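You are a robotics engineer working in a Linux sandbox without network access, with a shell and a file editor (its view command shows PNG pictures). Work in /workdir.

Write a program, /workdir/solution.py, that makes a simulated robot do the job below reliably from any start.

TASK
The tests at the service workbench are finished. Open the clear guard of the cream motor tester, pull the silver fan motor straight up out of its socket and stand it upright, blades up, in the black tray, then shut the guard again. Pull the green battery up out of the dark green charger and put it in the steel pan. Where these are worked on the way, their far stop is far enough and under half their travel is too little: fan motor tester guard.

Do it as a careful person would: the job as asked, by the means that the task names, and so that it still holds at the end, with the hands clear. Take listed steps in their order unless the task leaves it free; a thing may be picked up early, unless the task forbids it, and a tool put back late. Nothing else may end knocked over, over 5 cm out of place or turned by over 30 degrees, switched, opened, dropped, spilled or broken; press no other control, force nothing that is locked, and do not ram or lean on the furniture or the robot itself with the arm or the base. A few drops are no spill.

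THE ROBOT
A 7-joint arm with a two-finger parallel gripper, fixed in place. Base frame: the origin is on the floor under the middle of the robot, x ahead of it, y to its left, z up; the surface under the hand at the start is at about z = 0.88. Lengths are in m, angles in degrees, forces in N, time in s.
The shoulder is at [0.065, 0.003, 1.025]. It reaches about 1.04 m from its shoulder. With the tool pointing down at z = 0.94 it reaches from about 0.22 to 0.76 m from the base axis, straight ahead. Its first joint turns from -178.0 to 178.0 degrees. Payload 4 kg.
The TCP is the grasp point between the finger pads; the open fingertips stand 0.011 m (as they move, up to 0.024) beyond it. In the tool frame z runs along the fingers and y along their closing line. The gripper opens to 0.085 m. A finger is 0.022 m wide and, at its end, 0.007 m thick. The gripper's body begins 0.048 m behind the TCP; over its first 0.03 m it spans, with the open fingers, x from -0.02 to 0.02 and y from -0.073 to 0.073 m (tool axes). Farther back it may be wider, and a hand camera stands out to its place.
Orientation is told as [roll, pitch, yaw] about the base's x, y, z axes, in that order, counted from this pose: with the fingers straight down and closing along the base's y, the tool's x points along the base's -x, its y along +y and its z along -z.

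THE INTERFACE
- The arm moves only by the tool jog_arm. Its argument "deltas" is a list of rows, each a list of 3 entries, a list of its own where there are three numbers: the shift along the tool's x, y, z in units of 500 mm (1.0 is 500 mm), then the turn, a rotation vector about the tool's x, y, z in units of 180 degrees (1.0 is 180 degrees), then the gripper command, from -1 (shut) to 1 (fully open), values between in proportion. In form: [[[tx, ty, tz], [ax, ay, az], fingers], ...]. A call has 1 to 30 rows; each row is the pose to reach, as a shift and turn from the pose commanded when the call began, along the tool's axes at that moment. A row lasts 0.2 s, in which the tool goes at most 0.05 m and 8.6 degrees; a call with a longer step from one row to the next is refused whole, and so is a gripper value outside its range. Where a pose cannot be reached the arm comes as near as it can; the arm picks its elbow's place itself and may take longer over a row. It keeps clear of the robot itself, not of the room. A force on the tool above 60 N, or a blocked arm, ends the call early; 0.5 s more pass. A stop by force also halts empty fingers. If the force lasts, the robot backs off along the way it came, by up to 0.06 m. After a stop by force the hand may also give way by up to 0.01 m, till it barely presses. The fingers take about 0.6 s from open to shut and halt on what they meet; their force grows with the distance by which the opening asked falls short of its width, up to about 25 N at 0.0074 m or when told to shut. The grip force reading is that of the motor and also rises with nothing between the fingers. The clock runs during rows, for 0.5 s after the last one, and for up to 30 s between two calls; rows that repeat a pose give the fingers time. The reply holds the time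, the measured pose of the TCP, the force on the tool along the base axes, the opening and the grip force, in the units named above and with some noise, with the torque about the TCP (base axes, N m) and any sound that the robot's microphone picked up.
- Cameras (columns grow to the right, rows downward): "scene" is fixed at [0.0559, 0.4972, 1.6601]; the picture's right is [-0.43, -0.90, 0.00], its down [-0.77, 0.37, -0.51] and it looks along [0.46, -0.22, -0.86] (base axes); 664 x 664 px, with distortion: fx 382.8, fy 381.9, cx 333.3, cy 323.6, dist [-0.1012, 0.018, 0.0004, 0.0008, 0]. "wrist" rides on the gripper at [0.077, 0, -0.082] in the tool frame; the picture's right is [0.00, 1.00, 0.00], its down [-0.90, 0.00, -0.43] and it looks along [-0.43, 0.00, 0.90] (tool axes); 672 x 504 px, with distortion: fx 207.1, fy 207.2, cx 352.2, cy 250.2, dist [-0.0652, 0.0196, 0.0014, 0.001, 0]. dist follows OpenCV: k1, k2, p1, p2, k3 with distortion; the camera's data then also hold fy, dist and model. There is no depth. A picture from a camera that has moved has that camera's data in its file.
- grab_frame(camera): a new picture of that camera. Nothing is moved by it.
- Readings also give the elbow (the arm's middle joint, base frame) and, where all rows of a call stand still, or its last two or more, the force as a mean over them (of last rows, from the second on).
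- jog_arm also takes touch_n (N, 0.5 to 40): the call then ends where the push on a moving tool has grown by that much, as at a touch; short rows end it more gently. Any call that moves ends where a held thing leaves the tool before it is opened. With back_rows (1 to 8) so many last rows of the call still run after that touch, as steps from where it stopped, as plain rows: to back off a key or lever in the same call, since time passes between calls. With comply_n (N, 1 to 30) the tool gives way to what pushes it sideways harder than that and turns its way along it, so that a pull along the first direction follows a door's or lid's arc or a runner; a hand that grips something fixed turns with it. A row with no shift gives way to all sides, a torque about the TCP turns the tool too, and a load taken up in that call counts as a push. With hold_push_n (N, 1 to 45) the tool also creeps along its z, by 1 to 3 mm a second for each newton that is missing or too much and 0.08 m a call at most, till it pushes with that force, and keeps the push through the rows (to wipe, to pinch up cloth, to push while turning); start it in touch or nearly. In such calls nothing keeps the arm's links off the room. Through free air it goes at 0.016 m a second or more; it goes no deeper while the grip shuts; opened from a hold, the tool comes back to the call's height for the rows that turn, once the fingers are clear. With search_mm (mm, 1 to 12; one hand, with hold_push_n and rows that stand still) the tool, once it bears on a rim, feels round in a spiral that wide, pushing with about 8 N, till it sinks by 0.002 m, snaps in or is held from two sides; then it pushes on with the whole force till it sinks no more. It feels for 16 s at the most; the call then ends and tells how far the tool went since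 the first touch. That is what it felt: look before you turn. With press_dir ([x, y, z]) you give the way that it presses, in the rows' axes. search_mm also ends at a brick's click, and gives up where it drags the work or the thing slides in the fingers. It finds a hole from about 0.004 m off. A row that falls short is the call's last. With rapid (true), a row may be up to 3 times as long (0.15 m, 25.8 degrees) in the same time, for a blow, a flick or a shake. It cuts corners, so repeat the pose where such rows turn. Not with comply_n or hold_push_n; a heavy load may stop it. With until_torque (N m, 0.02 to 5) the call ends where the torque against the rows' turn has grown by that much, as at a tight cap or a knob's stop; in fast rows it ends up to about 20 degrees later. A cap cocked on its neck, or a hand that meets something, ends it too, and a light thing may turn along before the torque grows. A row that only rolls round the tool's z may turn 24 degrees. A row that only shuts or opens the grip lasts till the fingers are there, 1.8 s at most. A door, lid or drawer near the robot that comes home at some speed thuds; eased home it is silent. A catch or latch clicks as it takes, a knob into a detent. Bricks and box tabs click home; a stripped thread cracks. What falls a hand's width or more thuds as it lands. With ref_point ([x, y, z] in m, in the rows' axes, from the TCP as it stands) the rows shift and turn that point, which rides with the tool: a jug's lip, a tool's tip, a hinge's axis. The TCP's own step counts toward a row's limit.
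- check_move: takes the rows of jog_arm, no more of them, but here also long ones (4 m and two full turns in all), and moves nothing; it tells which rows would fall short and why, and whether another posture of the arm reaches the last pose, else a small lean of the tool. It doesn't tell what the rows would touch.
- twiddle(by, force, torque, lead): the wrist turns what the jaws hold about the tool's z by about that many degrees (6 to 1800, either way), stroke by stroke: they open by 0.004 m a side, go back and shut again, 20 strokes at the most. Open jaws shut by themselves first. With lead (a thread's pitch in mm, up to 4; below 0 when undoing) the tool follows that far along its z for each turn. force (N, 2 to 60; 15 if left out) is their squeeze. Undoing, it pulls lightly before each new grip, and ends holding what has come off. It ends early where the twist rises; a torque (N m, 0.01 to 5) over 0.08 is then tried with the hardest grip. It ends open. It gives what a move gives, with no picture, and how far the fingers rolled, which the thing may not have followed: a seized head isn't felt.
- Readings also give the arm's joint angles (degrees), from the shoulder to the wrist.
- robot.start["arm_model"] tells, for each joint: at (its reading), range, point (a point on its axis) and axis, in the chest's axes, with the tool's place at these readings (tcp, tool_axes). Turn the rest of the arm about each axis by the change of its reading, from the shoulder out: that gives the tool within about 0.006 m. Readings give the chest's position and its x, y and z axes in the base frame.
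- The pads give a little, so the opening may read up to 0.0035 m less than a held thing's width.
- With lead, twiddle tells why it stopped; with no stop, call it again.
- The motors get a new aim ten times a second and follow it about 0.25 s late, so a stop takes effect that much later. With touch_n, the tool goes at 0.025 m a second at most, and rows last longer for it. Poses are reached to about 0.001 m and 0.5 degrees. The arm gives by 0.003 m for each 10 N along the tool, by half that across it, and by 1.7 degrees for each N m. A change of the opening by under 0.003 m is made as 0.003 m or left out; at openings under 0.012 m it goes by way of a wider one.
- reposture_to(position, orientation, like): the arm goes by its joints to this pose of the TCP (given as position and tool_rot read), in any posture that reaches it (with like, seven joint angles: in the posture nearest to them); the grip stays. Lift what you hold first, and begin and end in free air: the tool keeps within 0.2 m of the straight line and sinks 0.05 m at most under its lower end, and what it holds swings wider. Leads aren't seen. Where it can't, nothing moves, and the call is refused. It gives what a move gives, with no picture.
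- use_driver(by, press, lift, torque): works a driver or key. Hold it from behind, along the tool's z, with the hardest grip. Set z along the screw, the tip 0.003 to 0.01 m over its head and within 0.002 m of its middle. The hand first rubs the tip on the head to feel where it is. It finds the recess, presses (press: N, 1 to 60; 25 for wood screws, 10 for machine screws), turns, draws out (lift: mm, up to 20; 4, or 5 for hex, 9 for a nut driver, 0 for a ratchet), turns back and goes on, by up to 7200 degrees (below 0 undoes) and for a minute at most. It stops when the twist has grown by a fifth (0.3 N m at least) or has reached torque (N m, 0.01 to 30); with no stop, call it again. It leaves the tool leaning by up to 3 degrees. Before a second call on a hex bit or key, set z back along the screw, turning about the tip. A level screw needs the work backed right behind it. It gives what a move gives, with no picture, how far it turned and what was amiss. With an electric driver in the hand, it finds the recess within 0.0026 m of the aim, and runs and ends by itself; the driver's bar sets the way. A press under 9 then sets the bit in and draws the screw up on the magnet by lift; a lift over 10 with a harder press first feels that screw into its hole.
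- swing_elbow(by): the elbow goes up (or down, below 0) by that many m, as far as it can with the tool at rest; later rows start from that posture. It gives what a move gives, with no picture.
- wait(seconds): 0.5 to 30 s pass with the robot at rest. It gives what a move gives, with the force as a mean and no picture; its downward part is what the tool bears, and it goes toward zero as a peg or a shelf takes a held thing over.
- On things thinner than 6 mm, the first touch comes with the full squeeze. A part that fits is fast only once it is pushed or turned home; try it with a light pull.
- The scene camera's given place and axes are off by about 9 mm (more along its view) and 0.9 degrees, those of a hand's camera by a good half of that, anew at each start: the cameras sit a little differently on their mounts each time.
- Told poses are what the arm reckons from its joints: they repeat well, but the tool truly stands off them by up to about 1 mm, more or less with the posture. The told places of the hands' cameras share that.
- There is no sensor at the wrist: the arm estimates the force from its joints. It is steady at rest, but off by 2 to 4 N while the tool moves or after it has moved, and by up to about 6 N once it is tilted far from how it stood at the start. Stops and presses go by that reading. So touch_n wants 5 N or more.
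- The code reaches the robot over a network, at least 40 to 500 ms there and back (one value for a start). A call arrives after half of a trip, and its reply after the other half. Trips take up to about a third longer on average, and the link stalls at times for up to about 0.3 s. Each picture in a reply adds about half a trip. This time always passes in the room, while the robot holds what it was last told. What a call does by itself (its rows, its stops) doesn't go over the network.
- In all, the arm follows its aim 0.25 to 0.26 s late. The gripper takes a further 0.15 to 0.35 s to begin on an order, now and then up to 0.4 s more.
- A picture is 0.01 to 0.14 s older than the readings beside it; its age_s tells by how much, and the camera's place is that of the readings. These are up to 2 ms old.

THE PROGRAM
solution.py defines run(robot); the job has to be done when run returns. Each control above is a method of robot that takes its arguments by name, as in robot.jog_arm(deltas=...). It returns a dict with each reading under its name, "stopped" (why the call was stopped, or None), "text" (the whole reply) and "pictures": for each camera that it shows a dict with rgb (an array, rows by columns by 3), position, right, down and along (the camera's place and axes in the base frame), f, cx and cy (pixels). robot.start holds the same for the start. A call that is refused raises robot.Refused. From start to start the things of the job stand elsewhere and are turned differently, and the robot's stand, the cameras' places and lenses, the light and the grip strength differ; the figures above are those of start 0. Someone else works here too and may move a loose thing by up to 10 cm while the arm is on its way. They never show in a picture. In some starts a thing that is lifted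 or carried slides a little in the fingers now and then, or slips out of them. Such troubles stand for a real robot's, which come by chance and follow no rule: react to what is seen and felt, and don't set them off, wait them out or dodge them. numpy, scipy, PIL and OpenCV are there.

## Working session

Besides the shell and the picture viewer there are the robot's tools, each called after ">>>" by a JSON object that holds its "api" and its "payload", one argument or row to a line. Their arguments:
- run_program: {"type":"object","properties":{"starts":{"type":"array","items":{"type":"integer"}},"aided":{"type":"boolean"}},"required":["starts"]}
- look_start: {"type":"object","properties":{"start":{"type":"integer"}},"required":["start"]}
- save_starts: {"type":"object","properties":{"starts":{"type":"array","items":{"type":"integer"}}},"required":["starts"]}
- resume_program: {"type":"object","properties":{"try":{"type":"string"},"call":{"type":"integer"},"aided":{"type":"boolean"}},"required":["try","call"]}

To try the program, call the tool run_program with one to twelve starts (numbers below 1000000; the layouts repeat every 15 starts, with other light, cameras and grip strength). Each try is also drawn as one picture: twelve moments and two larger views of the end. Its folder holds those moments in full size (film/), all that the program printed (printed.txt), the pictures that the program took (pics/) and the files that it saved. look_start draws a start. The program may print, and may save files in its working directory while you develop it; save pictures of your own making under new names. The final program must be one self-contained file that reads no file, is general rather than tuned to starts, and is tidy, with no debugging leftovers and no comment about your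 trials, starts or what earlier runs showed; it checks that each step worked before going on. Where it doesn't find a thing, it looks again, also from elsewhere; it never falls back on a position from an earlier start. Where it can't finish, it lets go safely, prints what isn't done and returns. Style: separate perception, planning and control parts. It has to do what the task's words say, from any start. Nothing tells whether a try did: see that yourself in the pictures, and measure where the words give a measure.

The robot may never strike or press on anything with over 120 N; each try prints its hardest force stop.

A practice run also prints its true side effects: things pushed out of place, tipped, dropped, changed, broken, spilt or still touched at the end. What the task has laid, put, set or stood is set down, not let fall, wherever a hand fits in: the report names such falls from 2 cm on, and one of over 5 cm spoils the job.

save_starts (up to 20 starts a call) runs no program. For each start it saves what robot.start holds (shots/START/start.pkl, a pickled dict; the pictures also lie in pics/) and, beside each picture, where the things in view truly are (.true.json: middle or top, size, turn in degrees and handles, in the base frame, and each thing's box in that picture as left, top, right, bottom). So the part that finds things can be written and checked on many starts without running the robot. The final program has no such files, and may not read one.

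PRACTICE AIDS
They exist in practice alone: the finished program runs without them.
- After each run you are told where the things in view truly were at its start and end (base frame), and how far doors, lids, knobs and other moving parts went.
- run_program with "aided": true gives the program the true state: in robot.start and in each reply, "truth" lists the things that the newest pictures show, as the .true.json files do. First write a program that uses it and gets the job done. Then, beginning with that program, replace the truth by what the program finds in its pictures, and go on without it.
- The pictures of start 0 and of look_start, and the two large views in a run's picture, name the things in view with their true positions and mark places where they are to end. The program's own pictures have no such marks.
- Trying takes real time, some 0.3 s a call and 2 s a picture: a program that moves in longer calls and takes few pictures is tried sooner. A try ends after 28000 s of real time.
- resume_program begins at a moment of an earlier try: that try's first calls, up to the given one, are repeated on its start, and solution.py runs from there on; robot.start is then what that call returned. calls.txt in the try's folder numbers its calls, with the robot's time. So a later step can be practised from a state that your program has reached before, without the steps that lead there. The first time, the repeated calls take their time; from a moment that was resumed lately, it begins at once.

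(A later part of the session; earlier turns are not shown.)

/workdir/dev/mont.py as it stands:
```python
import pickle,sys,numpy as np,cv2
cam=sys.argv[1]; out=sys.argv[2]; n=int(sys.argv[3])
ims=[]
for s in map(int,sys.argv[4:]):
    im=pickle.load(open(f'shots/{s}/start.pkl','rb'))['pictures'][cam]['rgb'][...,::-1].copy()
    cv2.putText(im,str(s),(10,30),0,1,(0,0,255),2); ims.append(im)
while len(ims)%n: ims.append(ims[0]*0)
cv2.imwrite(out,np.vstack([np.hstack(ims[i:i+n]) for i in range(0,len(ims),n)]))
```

View /workdir/dev/m1.png

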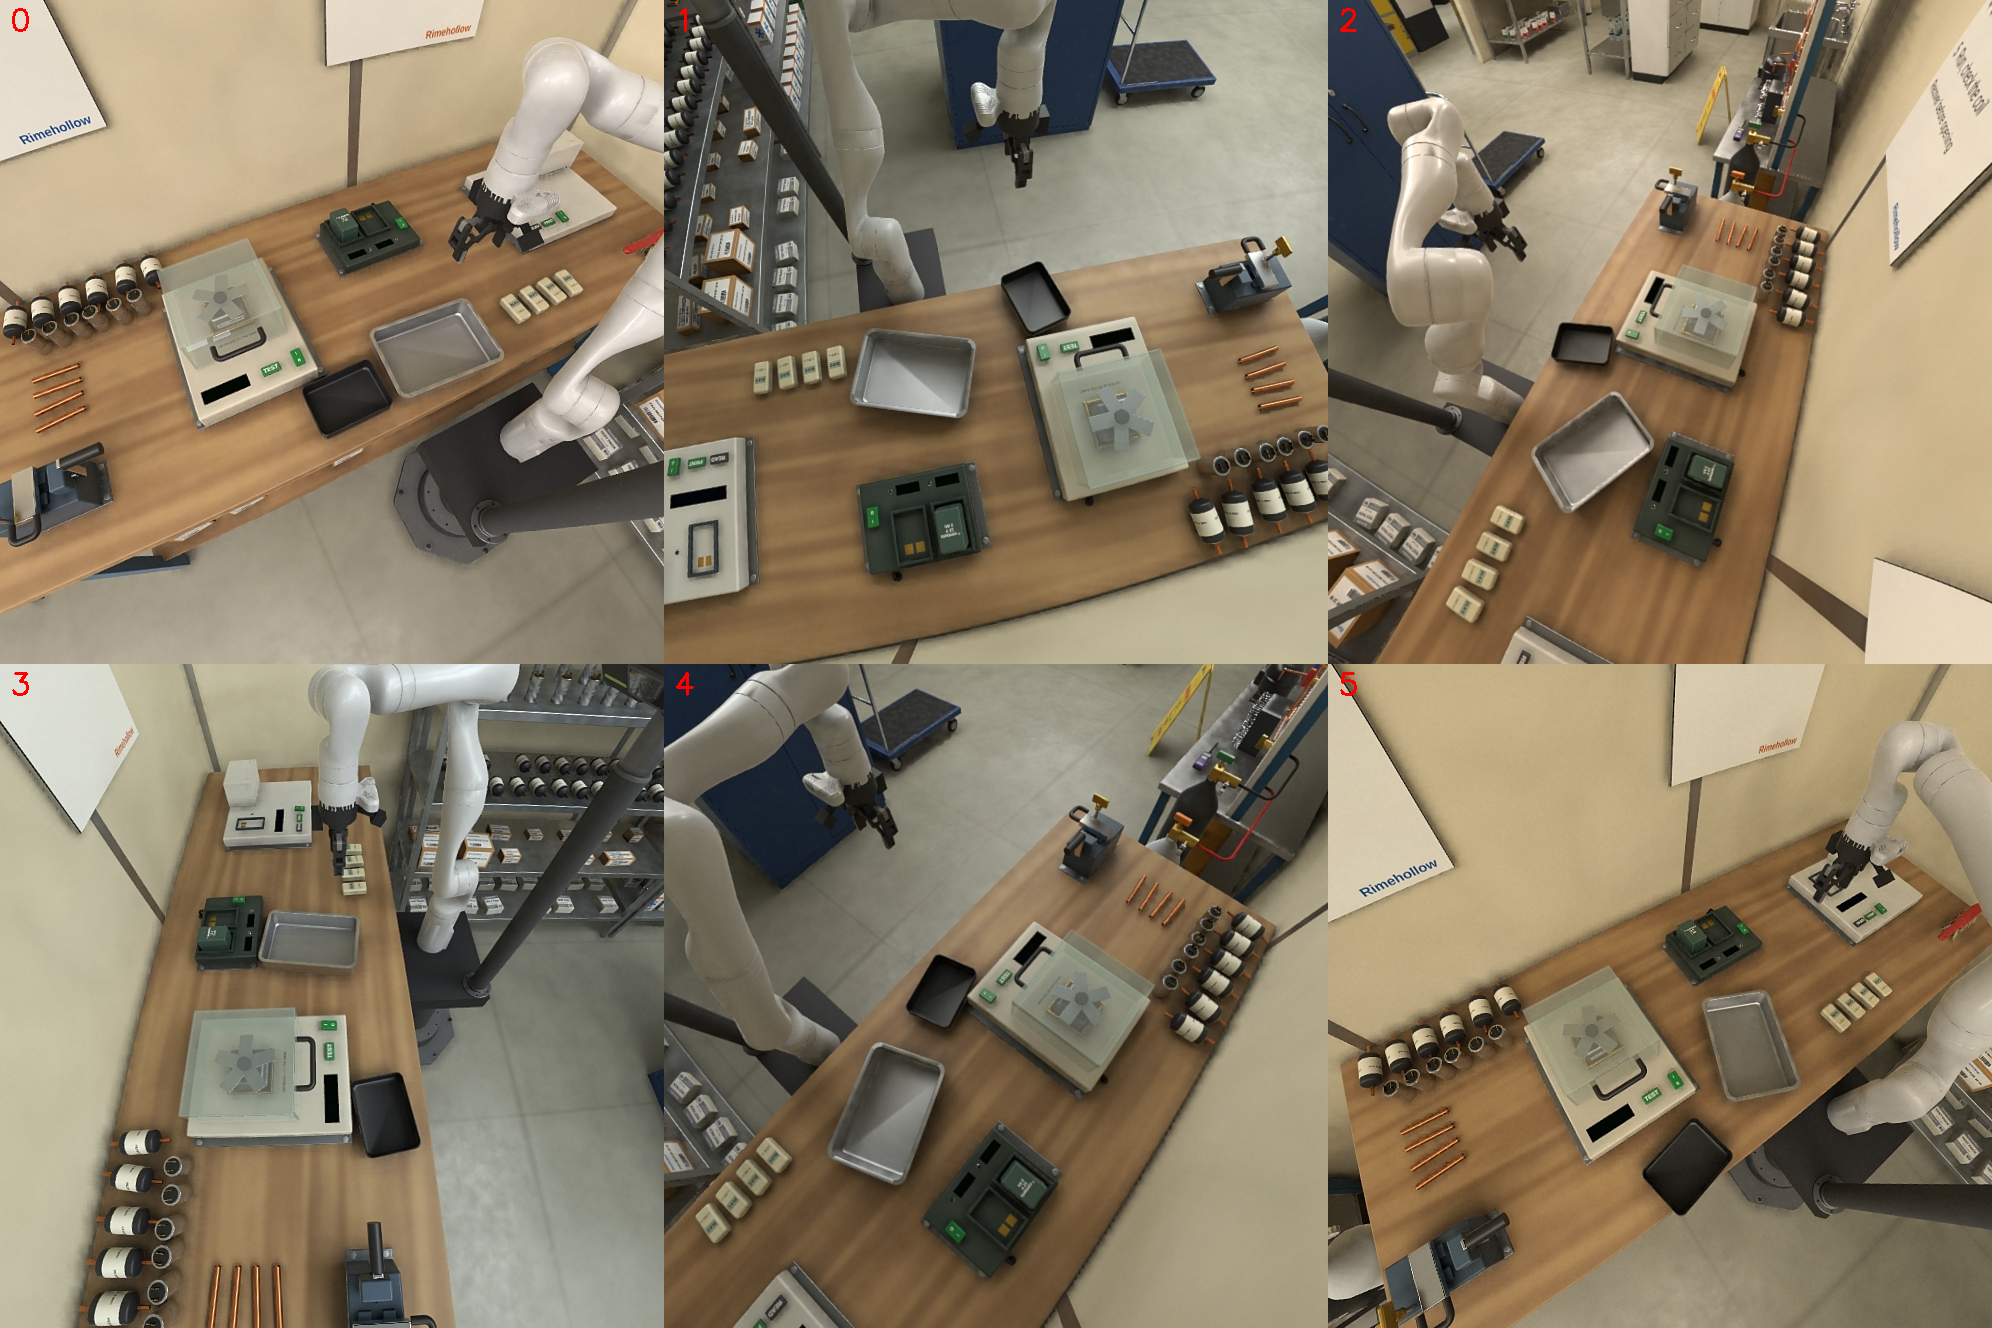

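View /workdir/dev/m2.png

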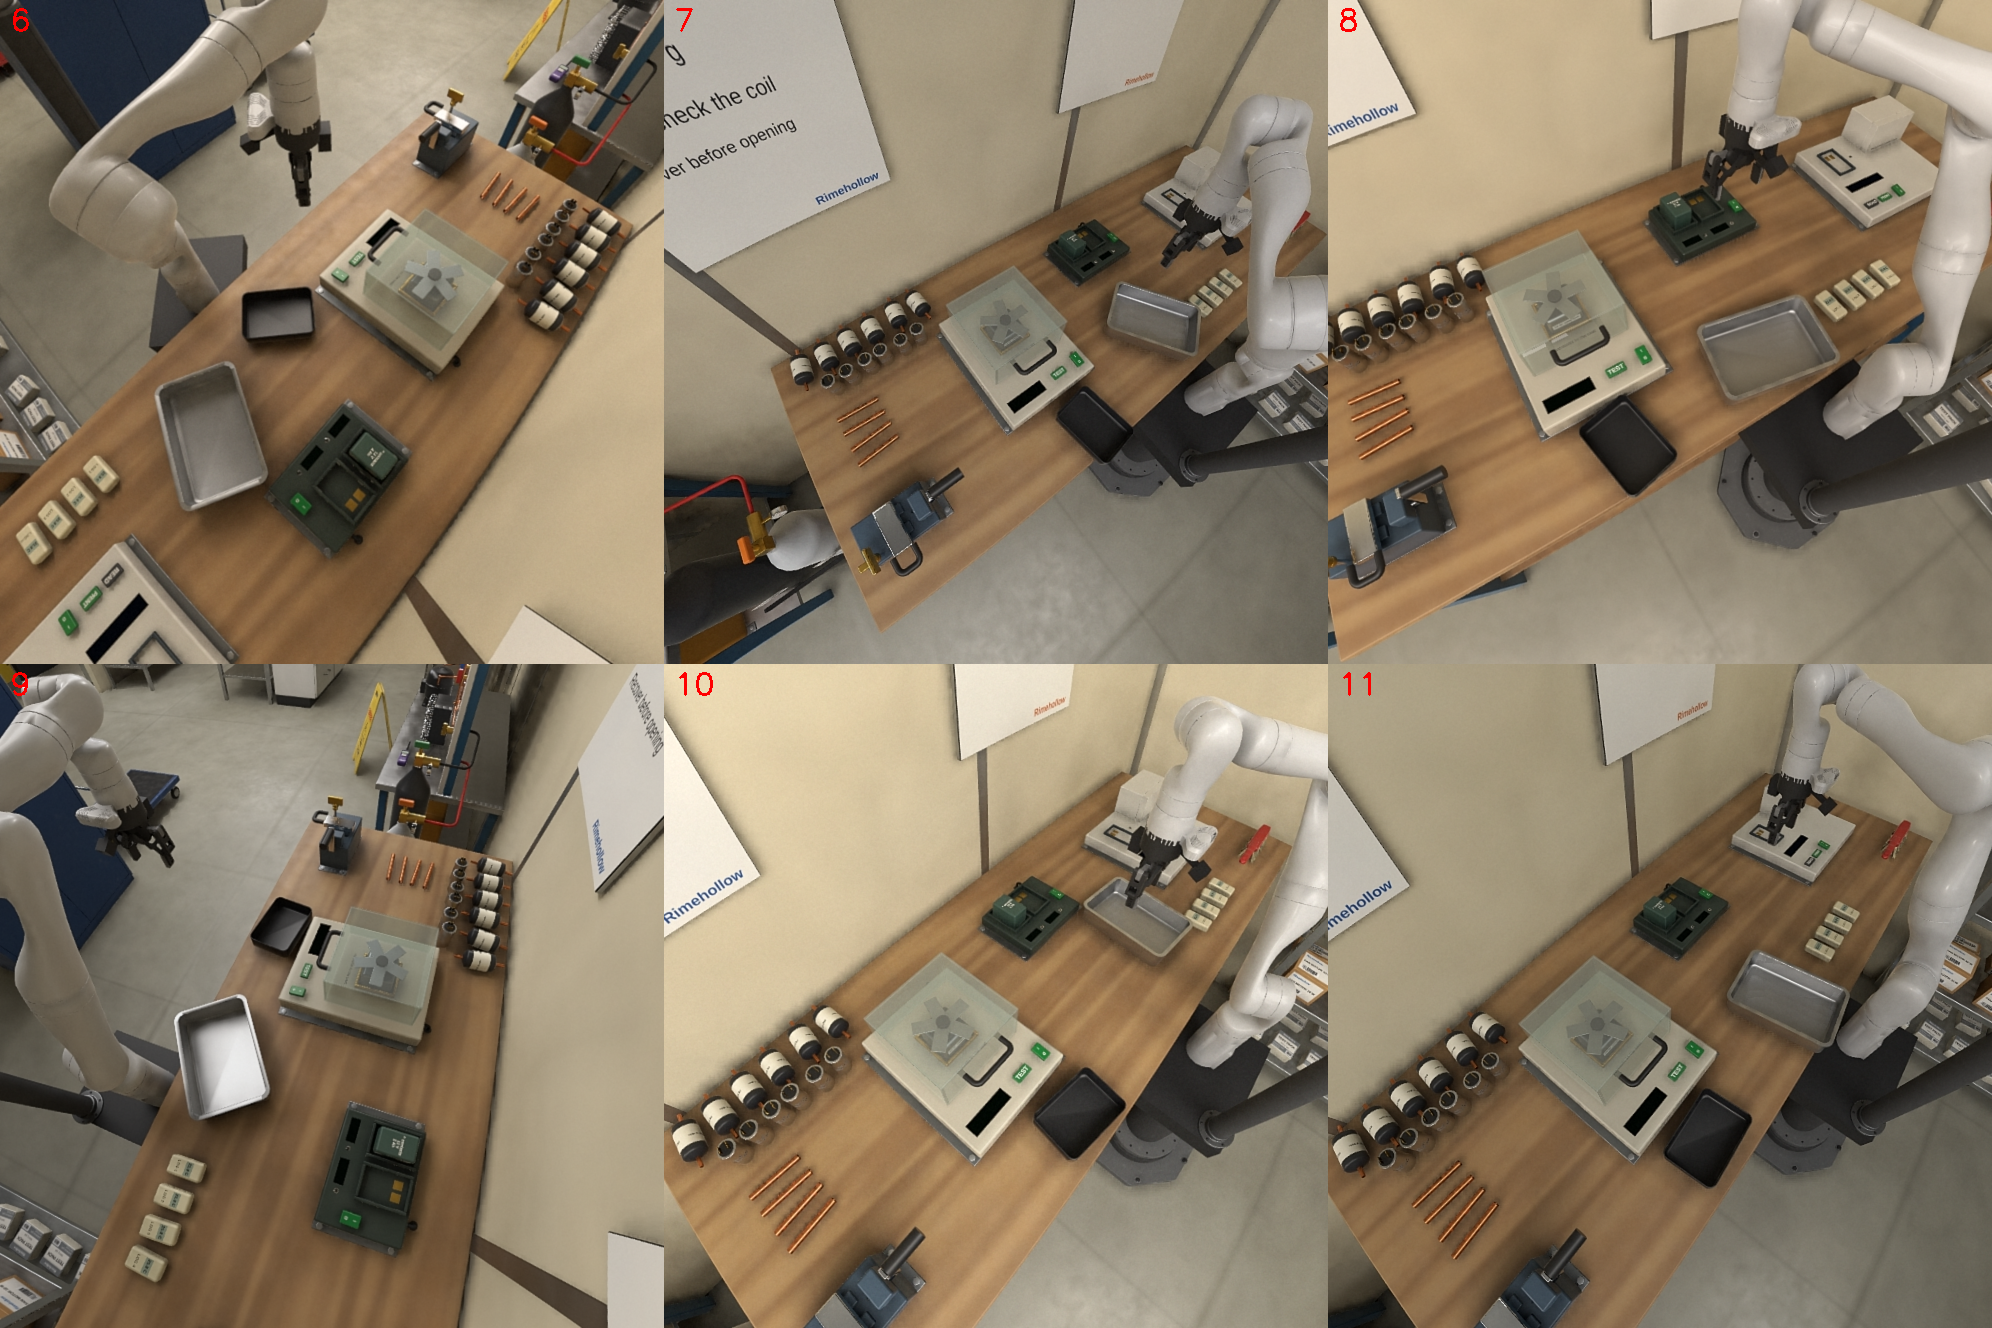

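View /workdir/dev/m3.png

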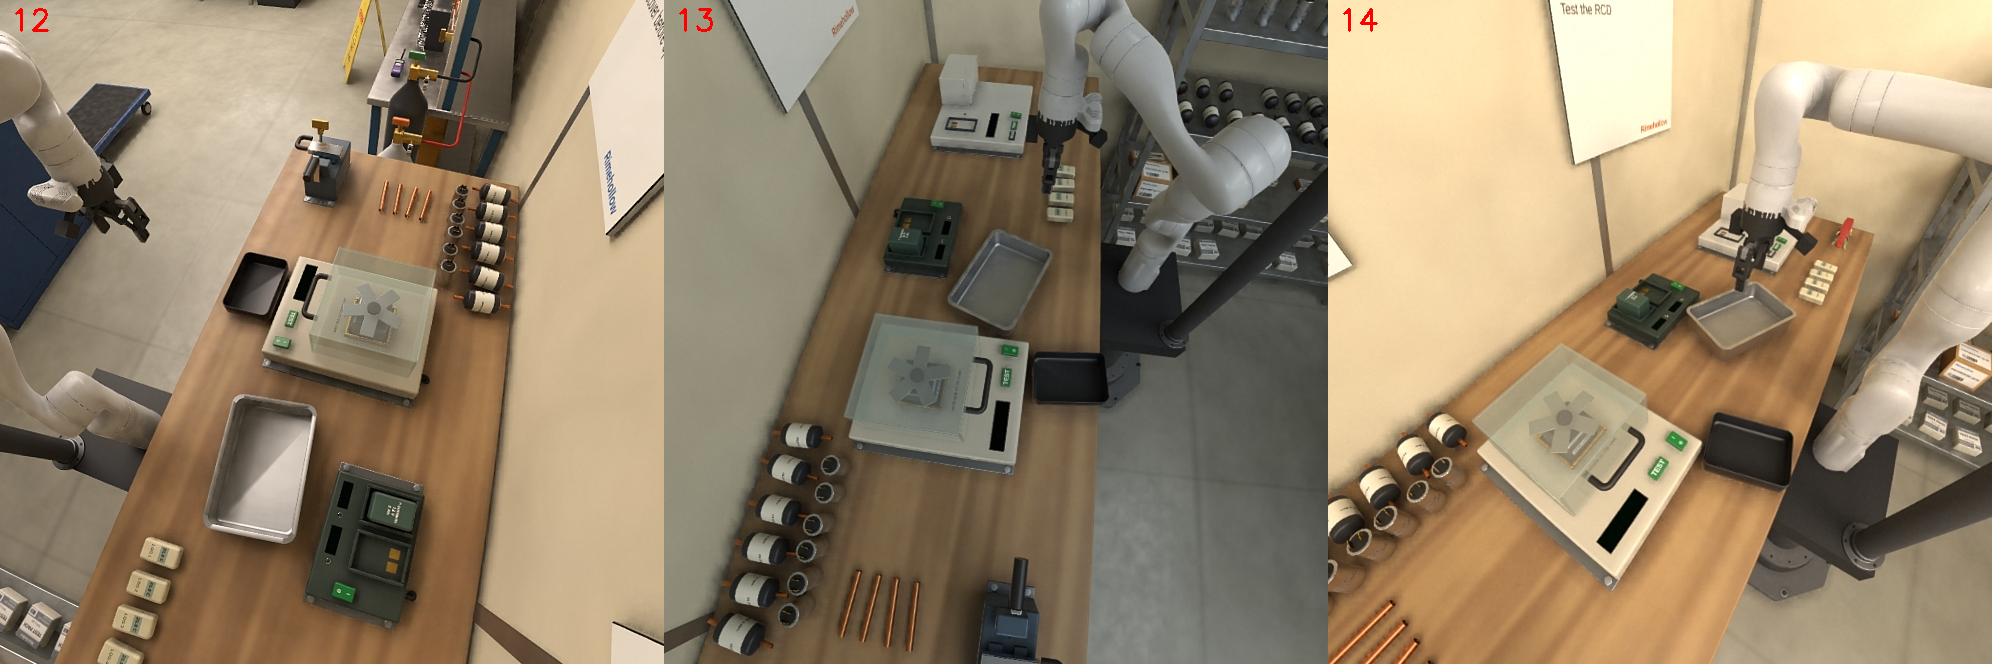

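```bash
cd /workdir; cat > dev/crop.py <<'E'
import pickle,sys,numpy as np,cv2,json
def crop(s,name,half,cam='scene',S=640):
    im=pickle.load(open(f'shots/{s}/start.pkl','rb'))['pictures'][cam]['rgb'][...,::-1]
    t=[t for t in json.load(open(f'shots/{s}/pics/000_{cam}.true.json'))['things'] if t['name']==name][0]
    b=t['box'];cx=(b[0]+b[2])/2;cy=(b[1]+b[3])/2
    c=cv2.getRectSubPix(np.ascontiguousarray(im),(2*half,2*half),(cx,cy))
    return cv2.resize(c,(S,S),interpolation=cv2.INTER_CUBIC)
a=[crop(s,'fan motor',110) for s in (0,1,3,14,12,6)]
cv2.imwrite('dev/c1.png',np.vstack([np.hstack(a[:3]),np.hstack(a[3:])]))
a=[crop(s,'tool battery',80) for s in (0,1,3,14,12,6)]
cv2.imwrite('dev/c2.png',np.vstack([np.hstack(a[:3]),np.hstack(a[3:])]))
E
python3 dev/crop.py; python3 dev/mont.py wrist dev/m4.png 3 0 3 5 6 8 14
```

```text
(no output)
```

View /workdir/dev/c1.png

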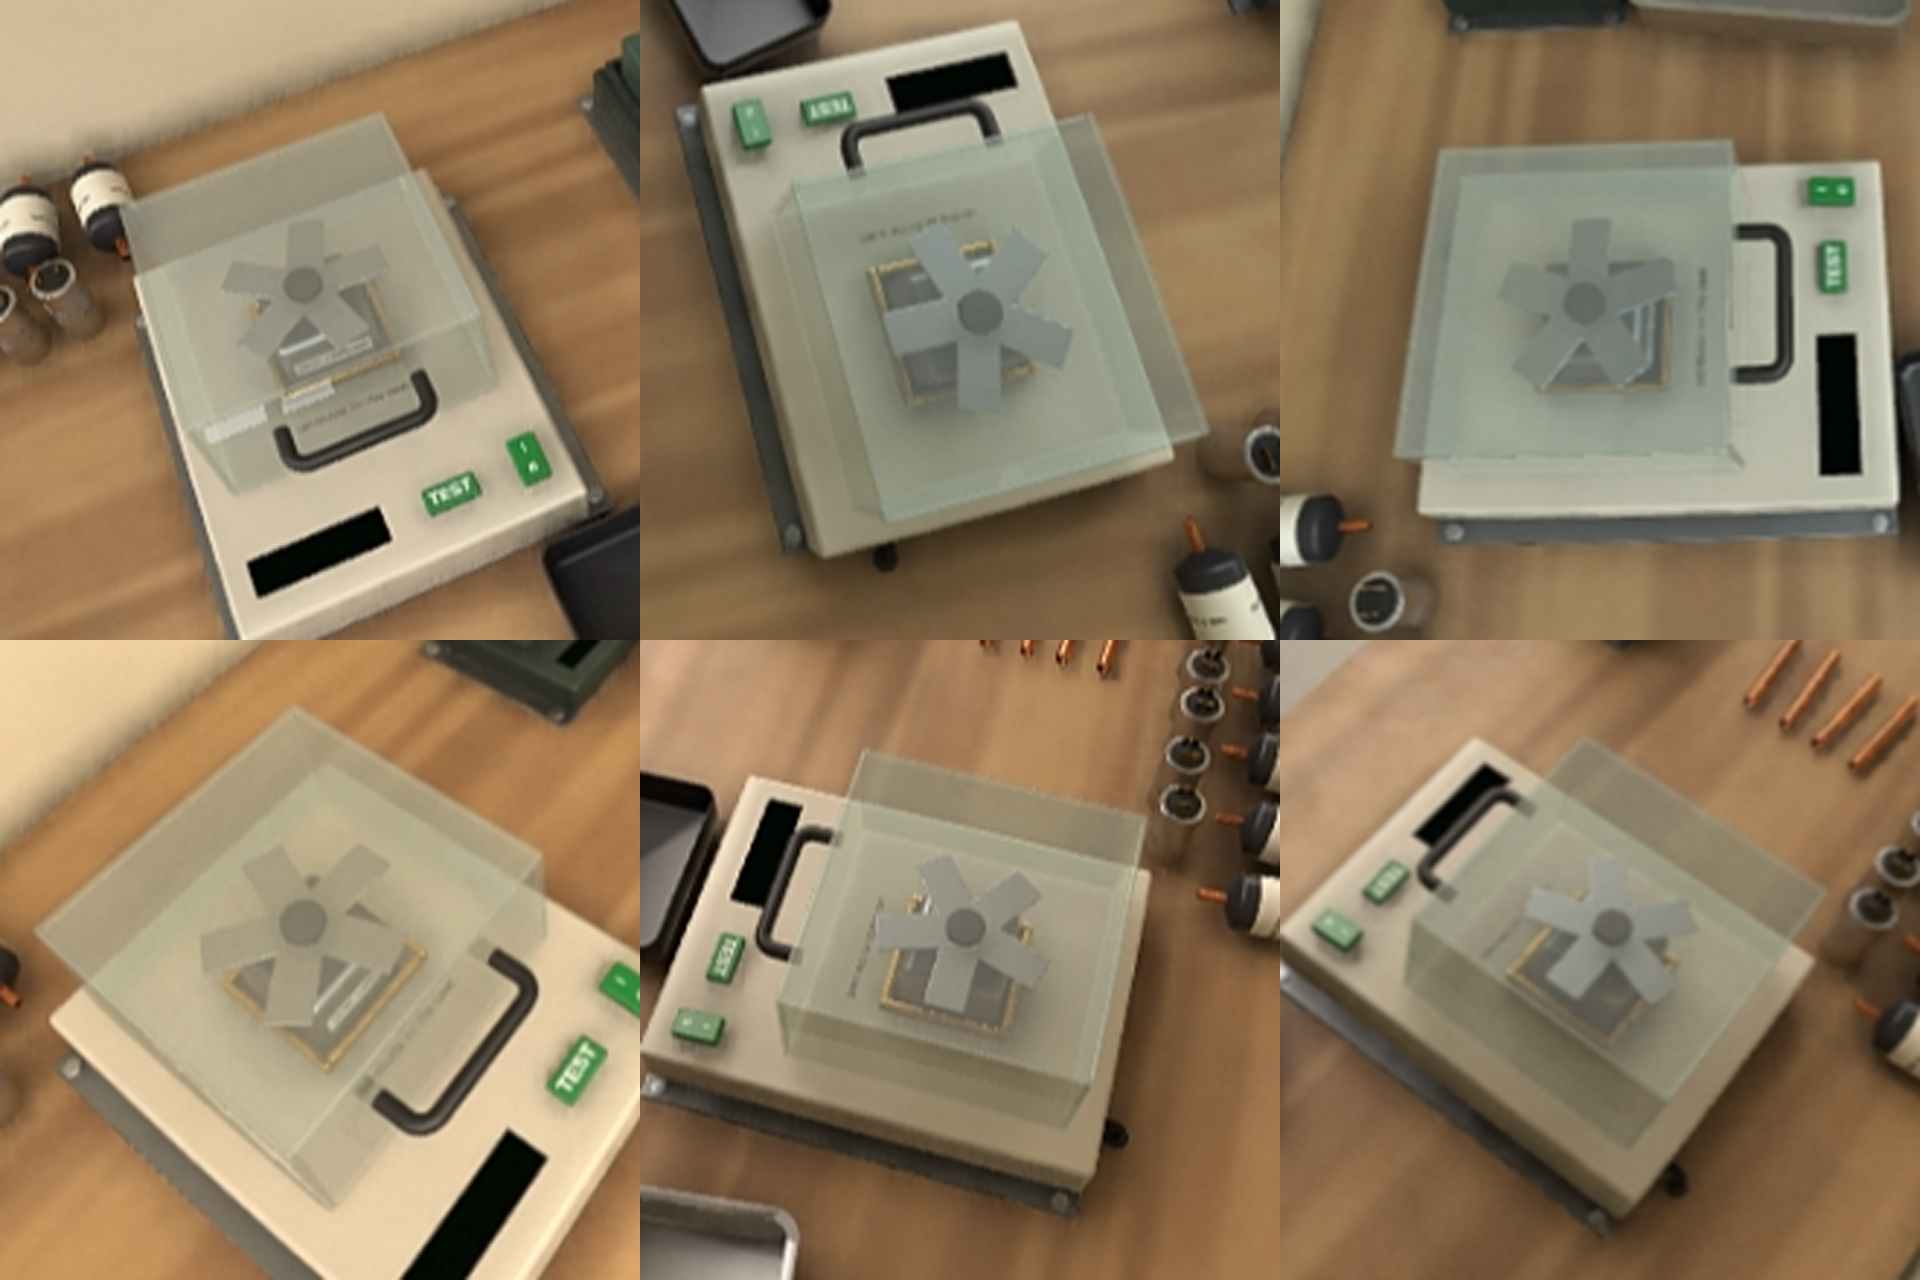

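View /workdir/dev/m4.png

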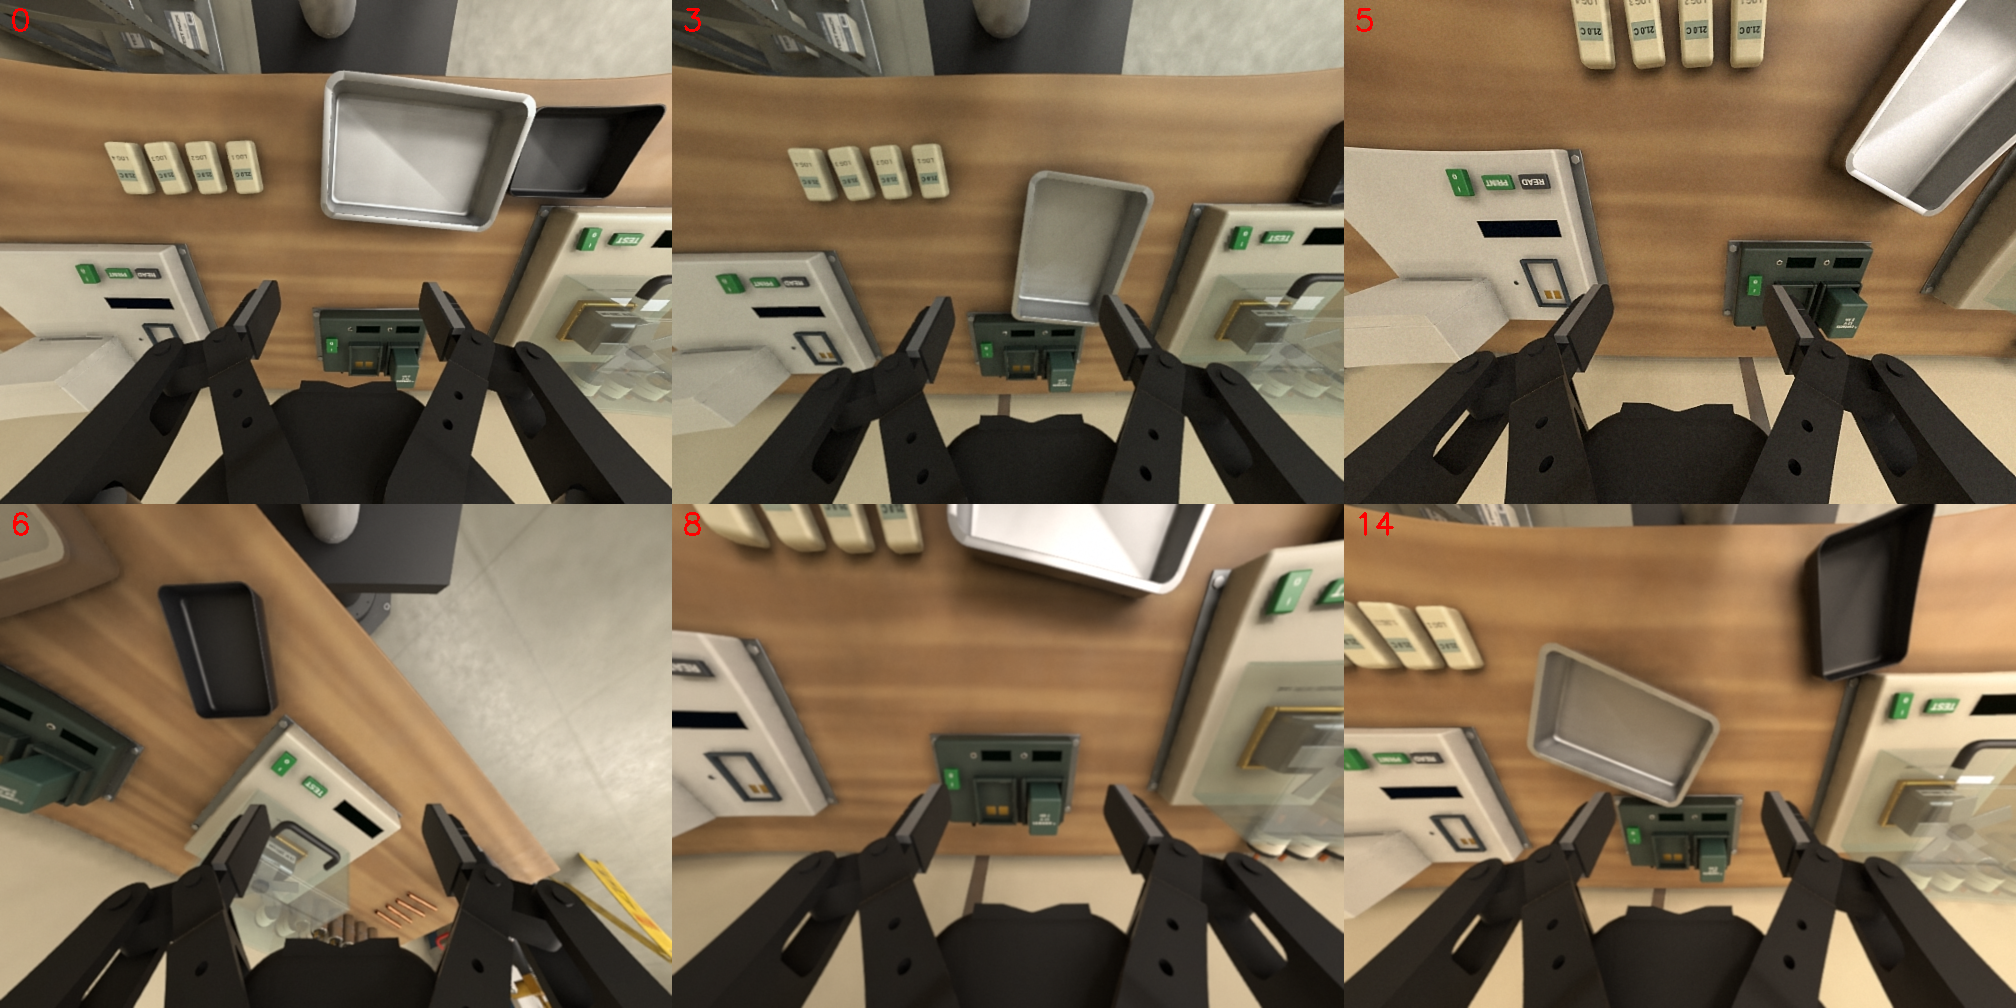

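```bash
cd /workdir; cat > dev/base.py <<'E'
import pickle, time
import numpy as np
from scipy.spatial.transform import Rotation as Rot

R_DOWN = np.diag([-1.0, 1.0, -1.0])
def rot_from_reading(rpy): return Rot.from_euler('xyz', rpy, degrees=True).as_matrix() @ R_DOWN
def reading_from_rot(R): return Rot.from_matrix(R @ R_DOWN).as_euler('xyz', degrees=True)
def rot(axis, deg):
    a = np.asarray(axis, float)
    return Rot.from_rotvec(a / np.linalg.norm(a) * np.radians(deg)).as_matrix()
X, Y, Z = np.eye(3)

class Arm:
    def __init__(s, robot):
        s.robot = robot; s.last = robot.start; s.sync(); s.grip = 1.0; s.n = 0
    def sync(s):
        s.p = np.array(s.last['position'], float); s.R = rot_from_reading(s.last['tool_rot'])
    def follow(s, poses, **kw):
        for i in range(0, len(poses), 30):
            ch = poses[i:i + 30]
            rows = [[list(map(float, s.R.T @ (p - s.p) / 0.5)), list(map(float, Rot.from_matrix(s.R.T @ R).as_rotvec() / np.pi)), float(s.grip)] for p, R in ch]
            s.last = s.robot.jog_arm(deltas=rows, **kw)
            if s.last['stopped']:
                print('STOPPED', s.last['text']); s.sync(); return False
            s.p, s.R = ch[-1]
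        return True
    def move(s, p, R=None, step=0.04, turn=7.5, **kw):
        p = np.asarray(p, float); R = s.R if R is None else R
        v = Rot.from_matrix(s.R.T @ R).as_rotvec()
        n = int(max(1, np.ceil(np.linalg.norm(p - s.p) / step), np.ceil(np.degrees(np.linalg.norm(v)) / turn)))
        ok = s.follow([(s.p + (p - s.p) * k / n, s.R @ Rot.from_rotvec(v * k / n).as_matrix()) for k in range(1, n + 1)], **kw)
        s.log('move')
        return ok
    def log(s, tag):
        l = s.last
        print(tag, 't', l['time'], 'pos', l['position'], 'err', np.round((np.array(l['position']) - s.p) * 1000, 1), 'rot', l['tool_rot'], 'F', l['force'], 'T', l['ft_torque'], 'op', l['opening'], 'gf', l['grip_force'], 'q', l['joint angles'], list(l.get('pictures', {})))
    def set_grip(s, g, n=1):
        s.grip = g; s.follow([(s.p, s.R)] * n); s.log('grip')
    def shot(s, tag, cam='wrist'):
        r = s.robot.grab_frame(camera=cam)
        pickle.dump(r, open(f'{s.n:02d}_{tag}.pkl', 'wb')); s.n += 1
        return r
def truth(r, name):
    t = r['truth']
    if isinstance(t, dict): t = t.get('things', t)
    return [x for x in t if x['name'] == name][0]
E
cat > dev/e1.py <<'E'
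def run(robot):
    print(type(robot.start['truth']), str(robot.start['truth'])[:300])
    a = Arm(robot)
    g = truth(robot.start, 'fan motor tester guard'); m = np.array(truth(robot.start, 'fan motor')['centre'])
    b = np.array(truth(robot.start, 'tool battery')['centre'])
    ey = np.array(g['axis']); ey /= np.linalg.norm(ey); ex = np.cross(ey, Z)
    F = np.c_[ex, ey, Z]
    def look(tag, o, d, pitch, yaw=0, roll=0):
        R = F @ rot(Z, yaw) @ rot(Y, -pitch) @ R_DOWN @ rot(Z, roll)
        a.move(o + F @ np.array(d), R)
        a.follow([(a.p, a.R)] * 2)
        a.shot(tag)
    a.move(a.p + [0, 0, 0.03])
    print(a.last['text'])
    look('t0', m, [-0.10, 0, 0.2], 0)
    look('t1', m, [0.0, 0, 0.13], 0)
    look('t2', m, [-0.10, 0, 0.11], 0)
    look('t3', m, [-0.16, 0, 0.08], 30)
    a.shot('s', 'scene')
    look('t4', m, [-0.16, 0, 0.12], 30)
    look('t5', m, [-0.12, -0.16, 0.12], 0, 45)
    look('t6', m, [-0.0, -0.17, 0.1], 0, 90)
    look('t7', m, [-0.0, -0.17, 0.04], 20, 90)
    a.shot('s', 'scene')
    look('t8', m, [-0.0, -0.2, 0.14], 0, 45)
    look('b0', b, [-0.05, 0, 0.16], 0)
    look('b1', b, [0.0, 0, 0.08], 0)
    look('b2', b, [-0.05, 0, 0.06], 20)
    a.shot('s', 'scene')
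    print(a.last['text'])
E
cat dev/base.py dev/e1.py > solution.py
```

```text
(no output)
```

>>> {"api": "run_program", "payload": {
  "starts": [14],
  "aided": true
}}

```text
start 14: the program ran to its end; ended at 36 s after 40 calls; force stops 0; side effects: none; picture: runs/002_start14/film.png
truly, at the start (base frame, m): fan motor tester guard middle [0.52, 0.36, 1.0], turned to -0.0 degrees (shut 0.0, open 95.0); fan motor middle [0.525, 0.36, 0.959], turned -90.0 degrees; tray top [0.237, 0.187, 0.884], turned -164.0 degrees; tool battery middle [0.65, 0.005, 0.94], turned -90.0 degrees; red pan top [0.4, -0.134, 0.884], turned -116.0 degrees; drip pan middle [0.4, -0.134, 0.907], turned -116.0 degrees; battery charger power switch middle [0.605, -0.145, 0.921], turned to -7.0 degrees (shut -7.0, open 7.0); deli tray middle [0.237, 0.187, 0.9], turned -164.0 degrees; fan motor tester power switch middle [0.355, 0.26, 0.936], turned to -7.0 degrees (shut -7.0, open 7.0); fan motor tester test key middle [0.355, 0.32, 0.934], slid to -0.0 (shut 0.0, open 0.003); temperature logger middle [0.265, -0.367, 0.891], turned -87.0 degrees; fan motor blades middle [0.525, 0.36, 0.996], turned to 0.0 degrees (shut 0.0, open 360.0)
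truly, at the end (base frame, m): fan motor tester guard middle [0.52, 0.36, 1.0], turned to -0.0 degrees (shut 0.0, open 95.0); fan motor middle [0.525, 0.36, 0.959], turned -90.0 degrees; tray top [0.237, 0.187, 0.884], turned -164.0 degrees; tool battery middle [0.65, 0.005, 0.94], turned -90.0 degrees; red pan top [0.4, -0.134, 0.884], turned -116.0 degrees; logger reader read key middle [0.435, -0.465, 0.924], slid to -0.0 (shut 0.0, open 0.003); logger reader print key middle [0.435, -0.518, 0.924], slid to -0.0 (shut 0.0, open 0.003); logger reader power switch middle [0.435, -0.57, 0.926], turned to -7.0 degrees (shut -7.0, open 7.0); battery charger power switch middle [0.605, -0.145, 0.921], turned to -7.0 degrees (shut -7.0, open 7.0); drip pan middle [0.4, -0.134, 0.907], turned -116.0 degrees; temperature logger middle [0.265, -0.367, 0.891], turned -87.0 degrees; temperature logger middle [0.265, -0.427, 0.891], turned -87.0 degrees; temperature logger middle [0.265, -0.487, 0.891], turned -85.0 degrees; temperature logger middle [0.265, -0.547, 0.891], turned -92.0 degrees
truly, parts that move: fan motor tester guard turns from 0 (shut) to 95 (open) degrees: -0 at the start, -0 to -0 on the way, -0 at the end; battery charger power switch turns from -7 (shut) to 7 (open) degrees: -7 at the start, -7 to -7 on the way, -7 at the end; fan motor tester power switch turns from -7 (shut) to 7 (open) degrees: -7 at the start, -7 to -7 on the way, -7 at the end; fan motor tester test key slides from 0 (shut) to 3 (open) mm: -0 at the start, -0 to -0 on the way, -0 at the end; fan motor blades turns from 0 (shut) to 360 (open) degrees: 0 at the start, 0 to 0 on the way, 0 at the end; logger reader read key slides from 0 (shut) to 3 (open) mm: -0 at the start, -0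 to -0 on the way, -0 at the end; logger reader print key slides from 0 (shut) to 3 (open) mm: -0 at the start, -0 to -0 on the way, -0 at the end; logger reader power switch turns from -7 (shut) to 7 (open) degrees: -7 at the start, -7 to -7 on the way, -7 at the end
-174.3] []
move t 7.5 pos [0.3741, -0.0197, 1.0693] err [-5.090e+01 -3.797e+02  3.000e-01] rot [0.4, -0.1, 0.5] F [0.0, -1.4, -2.2] T [0.33, -0.13, 0.09] op 0.0852 gf 0.1 q [3.6, 0.7, 7.9, 101.5, -0.5, 77.7, -175.1] []
move t 10.2 pos [0.3143, -0.0199, 1.0387] err [-5.070e+01 -3.799e+02 -3.000e-01] rot [0.4, -29.9, 0.1] F [0.1, -1.5, -0.1] T [0.01, -0.11, 0.05] op 0.0852 gf 0.1 q [-6.7, -28.4, 3.1, 134.7, -5.5, 44.4, -167.0] []
move t 12.7 pos [0.3136, -0.0205, 1.0799] err [ -51.4 -380.5    0.9] rot [0.3, -30.0, 0.2] F [1.5, 0.2, -2.1] T [-0.06, -0.06, -0.14] op 0.0852 gf 0.2 q [-14.7, -29.9, -0.5, 127.5, -9.5, 53.7, -161.9] []
move t 16.2 pos [0.3551, -0.18, 1.0785] err [ -49.9 -380.    -0.5] rot [0.5, -0.3, 45.5] F [0.8, -1.2, -1.9] T [0.16, 0.28, 0.12] op 0.0852 gf 0.1 q [-8.5, 5.0, 26.1, 95.7, -2.7, 80.3, -99.5] []
move t 19.5 pos [0.4761, -0.1893, 1.058] err [ -48.9 -379.3   -1. ] rot [0.1, -0.5, 90.4] F [2.0, -4.0, -3.6] T [0.4, 0.27, 0.02] op 0.0852 gf 0.0 q [-12.4, 20.8, 18.6, 79.2, -7.0, 81.4, -58.7] []
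move t 21.9 pos [0.4758, -0.1884, 0.9988] err [-4.920e+01 -3.784e+02 -2.000e-01] rot [-0.1, -20.5, 90.6] F [2.5, -2.0, 1.0] T [0.16, 0.22, 0.23] op 0.0852 gf 0.1 q [-26.3, 30.6, 15.4, 78.3, -23.1, 86.4, -44.3] []
move t 25.4 pos [0.4757, -0.2196, 1.0983] err [ -49.3 -379.6   -0.7] rot [0.1, -0.3, 45.5] F [-0.2, -2.1, 0.3] T [0.22, 0.14, 0.23] op 0.0852 gf 0.1 q [-10.0, 22.7, 29.4, 70.4, -11.2, 89.6, -97.0] []
move t 28.8 pos [0.5512, -0.3737, 1.0985] err [ -48.8 -378.7   -1.5] rot [0.4, 0.3, 0.2] F [-0.8, -2.3, -0.6] T [0.38, -0.16, 0.09] op 0.0852 gf 0.0 q [-32.6, 51.8, 34.6, 16.5, -29.4, 114.6, -137.1] []
move t 31.2 pos [0.6018, -0.3726, 1.0188] err [ -48.2 -377.6   -1.2] rot [0.3, 0.1, 0.3] F [-0.6, -2.3, -0.6] T [0.31, 0.12, 0.03] op 0.0852 gf 0.0 q [-29.3, 57.6, 33.9, 19.9, -29.4, 105.6, -139.0] []
move t 34.1 pos [0.5516, -0.3727, 0.9981] err [ -48.4 -377.7   -1.9] rot [0.6, -20.0, 0.1] F [-0.4, -1.3, -2.2] T [0.0, -0.1, 0.04] op 0.0852 gf 0.0 q [-26.8, 36.1, 32.5, 72.4, -37.8, 67.6, -115.4] []
time: 35.2
position: [0.5519, -0.3728, 0.9984]
tool_rot: [0.5, -20.0, 0.1]
force: [-0.4, -1.5, -1.1]
mean force: [-0.39, -1.66, -1.09]
ft_torque: [-0.04, -0.02, 0.09]
opening: 0.0852
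grip_force: 0.0
joint angles: [-26.8, 36.1, 32.5, 72.3, -37.7, 67.7, -115.5]
elbow: [0.281, -0.119, 1.363]
joints allow a turn about the tool's z of: [70.0, -350.0]
chest position: [-0.0003, -0.0001, 1.0248]
chest axes: [[1.0, 0.0, 0.0], [0.0, 1.0, 0.0], [0.0, 0.0, 1.0]]
```

```bash
cd /workdir; ls runs/002_start14 runs/002_start14/*/ | head -70; head -c 2500 runs/002_start14/printed.txt; head -8 runs/002_start14/calls.txt | cut -c1-300
```

```text
runs/002_start14:
00_t0.pkl
01_t1.pkl
02_t2.pkl
03_t3.pkl
04_s.pkl
05_t4.pkl
06_t5.pkl
07_t6.pkl
08_t7.pkl
09_s.pkl
10_t8.pkl
11_b0.pkl
12_b1.pkl
13_b2.pkl
14_s.pkl
calls.txt
film
film.png
pics
printed.txt
solution.py

runs/002_start14/film/:
00_0s.png
01_5s.png
02_10s.png
03_12s.png
04_17s.png
05_23s.png
06_23s.png
07_23s.png
08_29s.png
09_34s.png
10_36s.png
11_36s.png

runs/002_start14/pics/:
000_scene.json
000_scene.png
000_wrist.json
000_wrist.png
004_wrist.json
004_wrist.png
008_wrist.json
008_wrist.png
011_wrist.json
011_wrist.png
015_wrist.json
015_wrist.png
016_scene.json
016_scene.png
019_wrist.json
019_wrist.png
023_wrist.json
023_wrist.png
026_wrist.json
026_wrist.png
030_wrist.json
030_wrist.png
031_scene.json
031_scene.png
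034_wrist.json
034_wrist.png
038_wrist.json
038_wrist.png
041_wrist.json
041_wrist.png
045_wrist.json
045_wrist.png
<class 'list'> [{'name': 'fan motor tester guard', 'centre': [0.52, 0.36, 1.0], 'handles': [[0.389, 0.36, 0.992]], 'moves': 'turns', 'axis': [0.0, 1.0, 0.0], 'pivot': [0.631, 0.36, 0.98], 'now': -0.0, 'shut_open': [0.0, 95.0]}, {'name': 'fan motor', 'centre': [0.525, 0.36, 0.959], 'size': [0.074, 0.074, 0.058], 'y
move t 1.3 pos [0.3727, -0.0278, 1.1593] err [-0.2  0.1 -0.3] rot [0.0, 0.0, 0.0] F [-2.3, -1.4, -1.7] T [0.2, -0.35, 0.1] op 0.0852 gf 0.1 q [-2.7, 0.0, 2.7, 85.8, 0.0, 94.2, -174.6] []
time: 1.3
position: [0.3727, -0.0278, 1.1593]
tool_rot: [0.0, 0.0, 0.0]
force: [-2.3, -1.4, -1.7]
ft_torque: [0.2, -0.35, 0.1]
opening: 0.0852
grip_force: 0.1
joint angles: [-2.7, 0.0, 2.7, 85.8, 0.0, 94.2, -174.6]
elbow: [0.0599, -0.0048, 1.446]
joints allow a turn about the tool's z of: [0.0, -350.0]
chest position: [-0.0003, -0.0001, 1.0248]
chest axes: [[1.0, 0.0, 0.0], [0.0, 1.0, 0.0], [0.0, 0.0, 1.0]]
move t 2.3 pos [0.3744, -0.0206, 1.1592] err [-5.060e+01 -3.806e+02  2.000e-01] rot [0.4, 0.3, 0.5] F [0.1, -1.1, -2.3] T [0.05, -0.19, -0.08] op 0.0852 gf 0.1 q [-2.2, 0.4, 2.2, 85.4, -0.4, 94.5, -175.2] []
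move t 5.0 pos [0.4747, -0.0194, 1.0891] err [-5.030e+01 -3.794e+02  1.000e-01] rot [0.4, 0.2, 0.4] F [-1.0, -1.6, -1.6] T [0.35, -0.06, 0.19] op 0.0852 gf 0.1 q [3.0, 14.2, 8.2, 82.1, -2.4, 84.1, -174.3] []
move t 7.5 pos [0.3741, -0.0197, 1.0693] err [-5.090e+01 -3.797e+02  3.000e-01] rot [0.4, -0.1, 0.5] F [0.0, -1.4, -2.2] T [0.33, -0.13, 0.09] op 0.0852 gf 0.1 q [3.6, 0.7, 7.9, 101.5, -0.5, 77.7, -175.1] []
move t 10.2 pos [0.3143, -0.0199, 1.0387] err [-5.070e+01 -3.799e+02 -3.000e-01] rot [0.4, -29.9, 0.1] F [0.1, -1.5, -0.1] T [0.01, -0.11, 0.05] op 0.0852 gf 0.1 q [-6.7, -28.4, 3.1, 134.7, -5.5, 44.4, -167.0] []
move t 12.7 pos [0.3136, -0.0205, 1.0799] err [ -51.4 -380.5    0.9] rot [0.3, -30.0, 0.2] F [1.5, 0.2, -2.1] T [-0.06, -0.06, -0.14] op 0.0852 gf 0.2 q [-14.7, -29.9, -0.5, 127.5, -9.5, 53.7, -161.9] []
move t 16.2 pos [0.3551, -0.18, 1.0785] err [ -49.9 -380.    -0.5] rot [0.5, -0.3, 45.5] F [0.8, -1.2, -1.9] T [0.16, 0.28, 0.12] op 0.0852 gf 0.1 q [-8.5, 5.0, 26.1, 95.7, -2.7, 80.3, -99.5] []
move t 19.5 pos [0.4761, -0.1893, 1.058] err [ -48.9 -379.3   -1. ] rot [0.1, -0.5, 90.4] F [2.0, -4.0, -3.6] T [0.4, 0.27, 0.02] op 0.0852 gf 0.0 q [-12.4, 20.8, 18.6, 79.2, -7.0, 81.4, -58.7] []
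move t 21.9 pos [0.4758, -0.1884, 0.9988] err [-4.920e+01 -3.784e+02 -2.000e-01] rot [-0.1, -20.5, 90.6] F [2.5, -2.0, 1.0] T [0.16, 0.22, 0.23] op 0.0851 1.3 s jog_arm
2 2.3 s jog_arm
3 3.4 s jog_arm
4 3.5 s grab_frame
5 5.0 s jog_arm
6 6.0 s jog_arm
7 6.2 s grab_frame
8 7.5 s jog_arm
```

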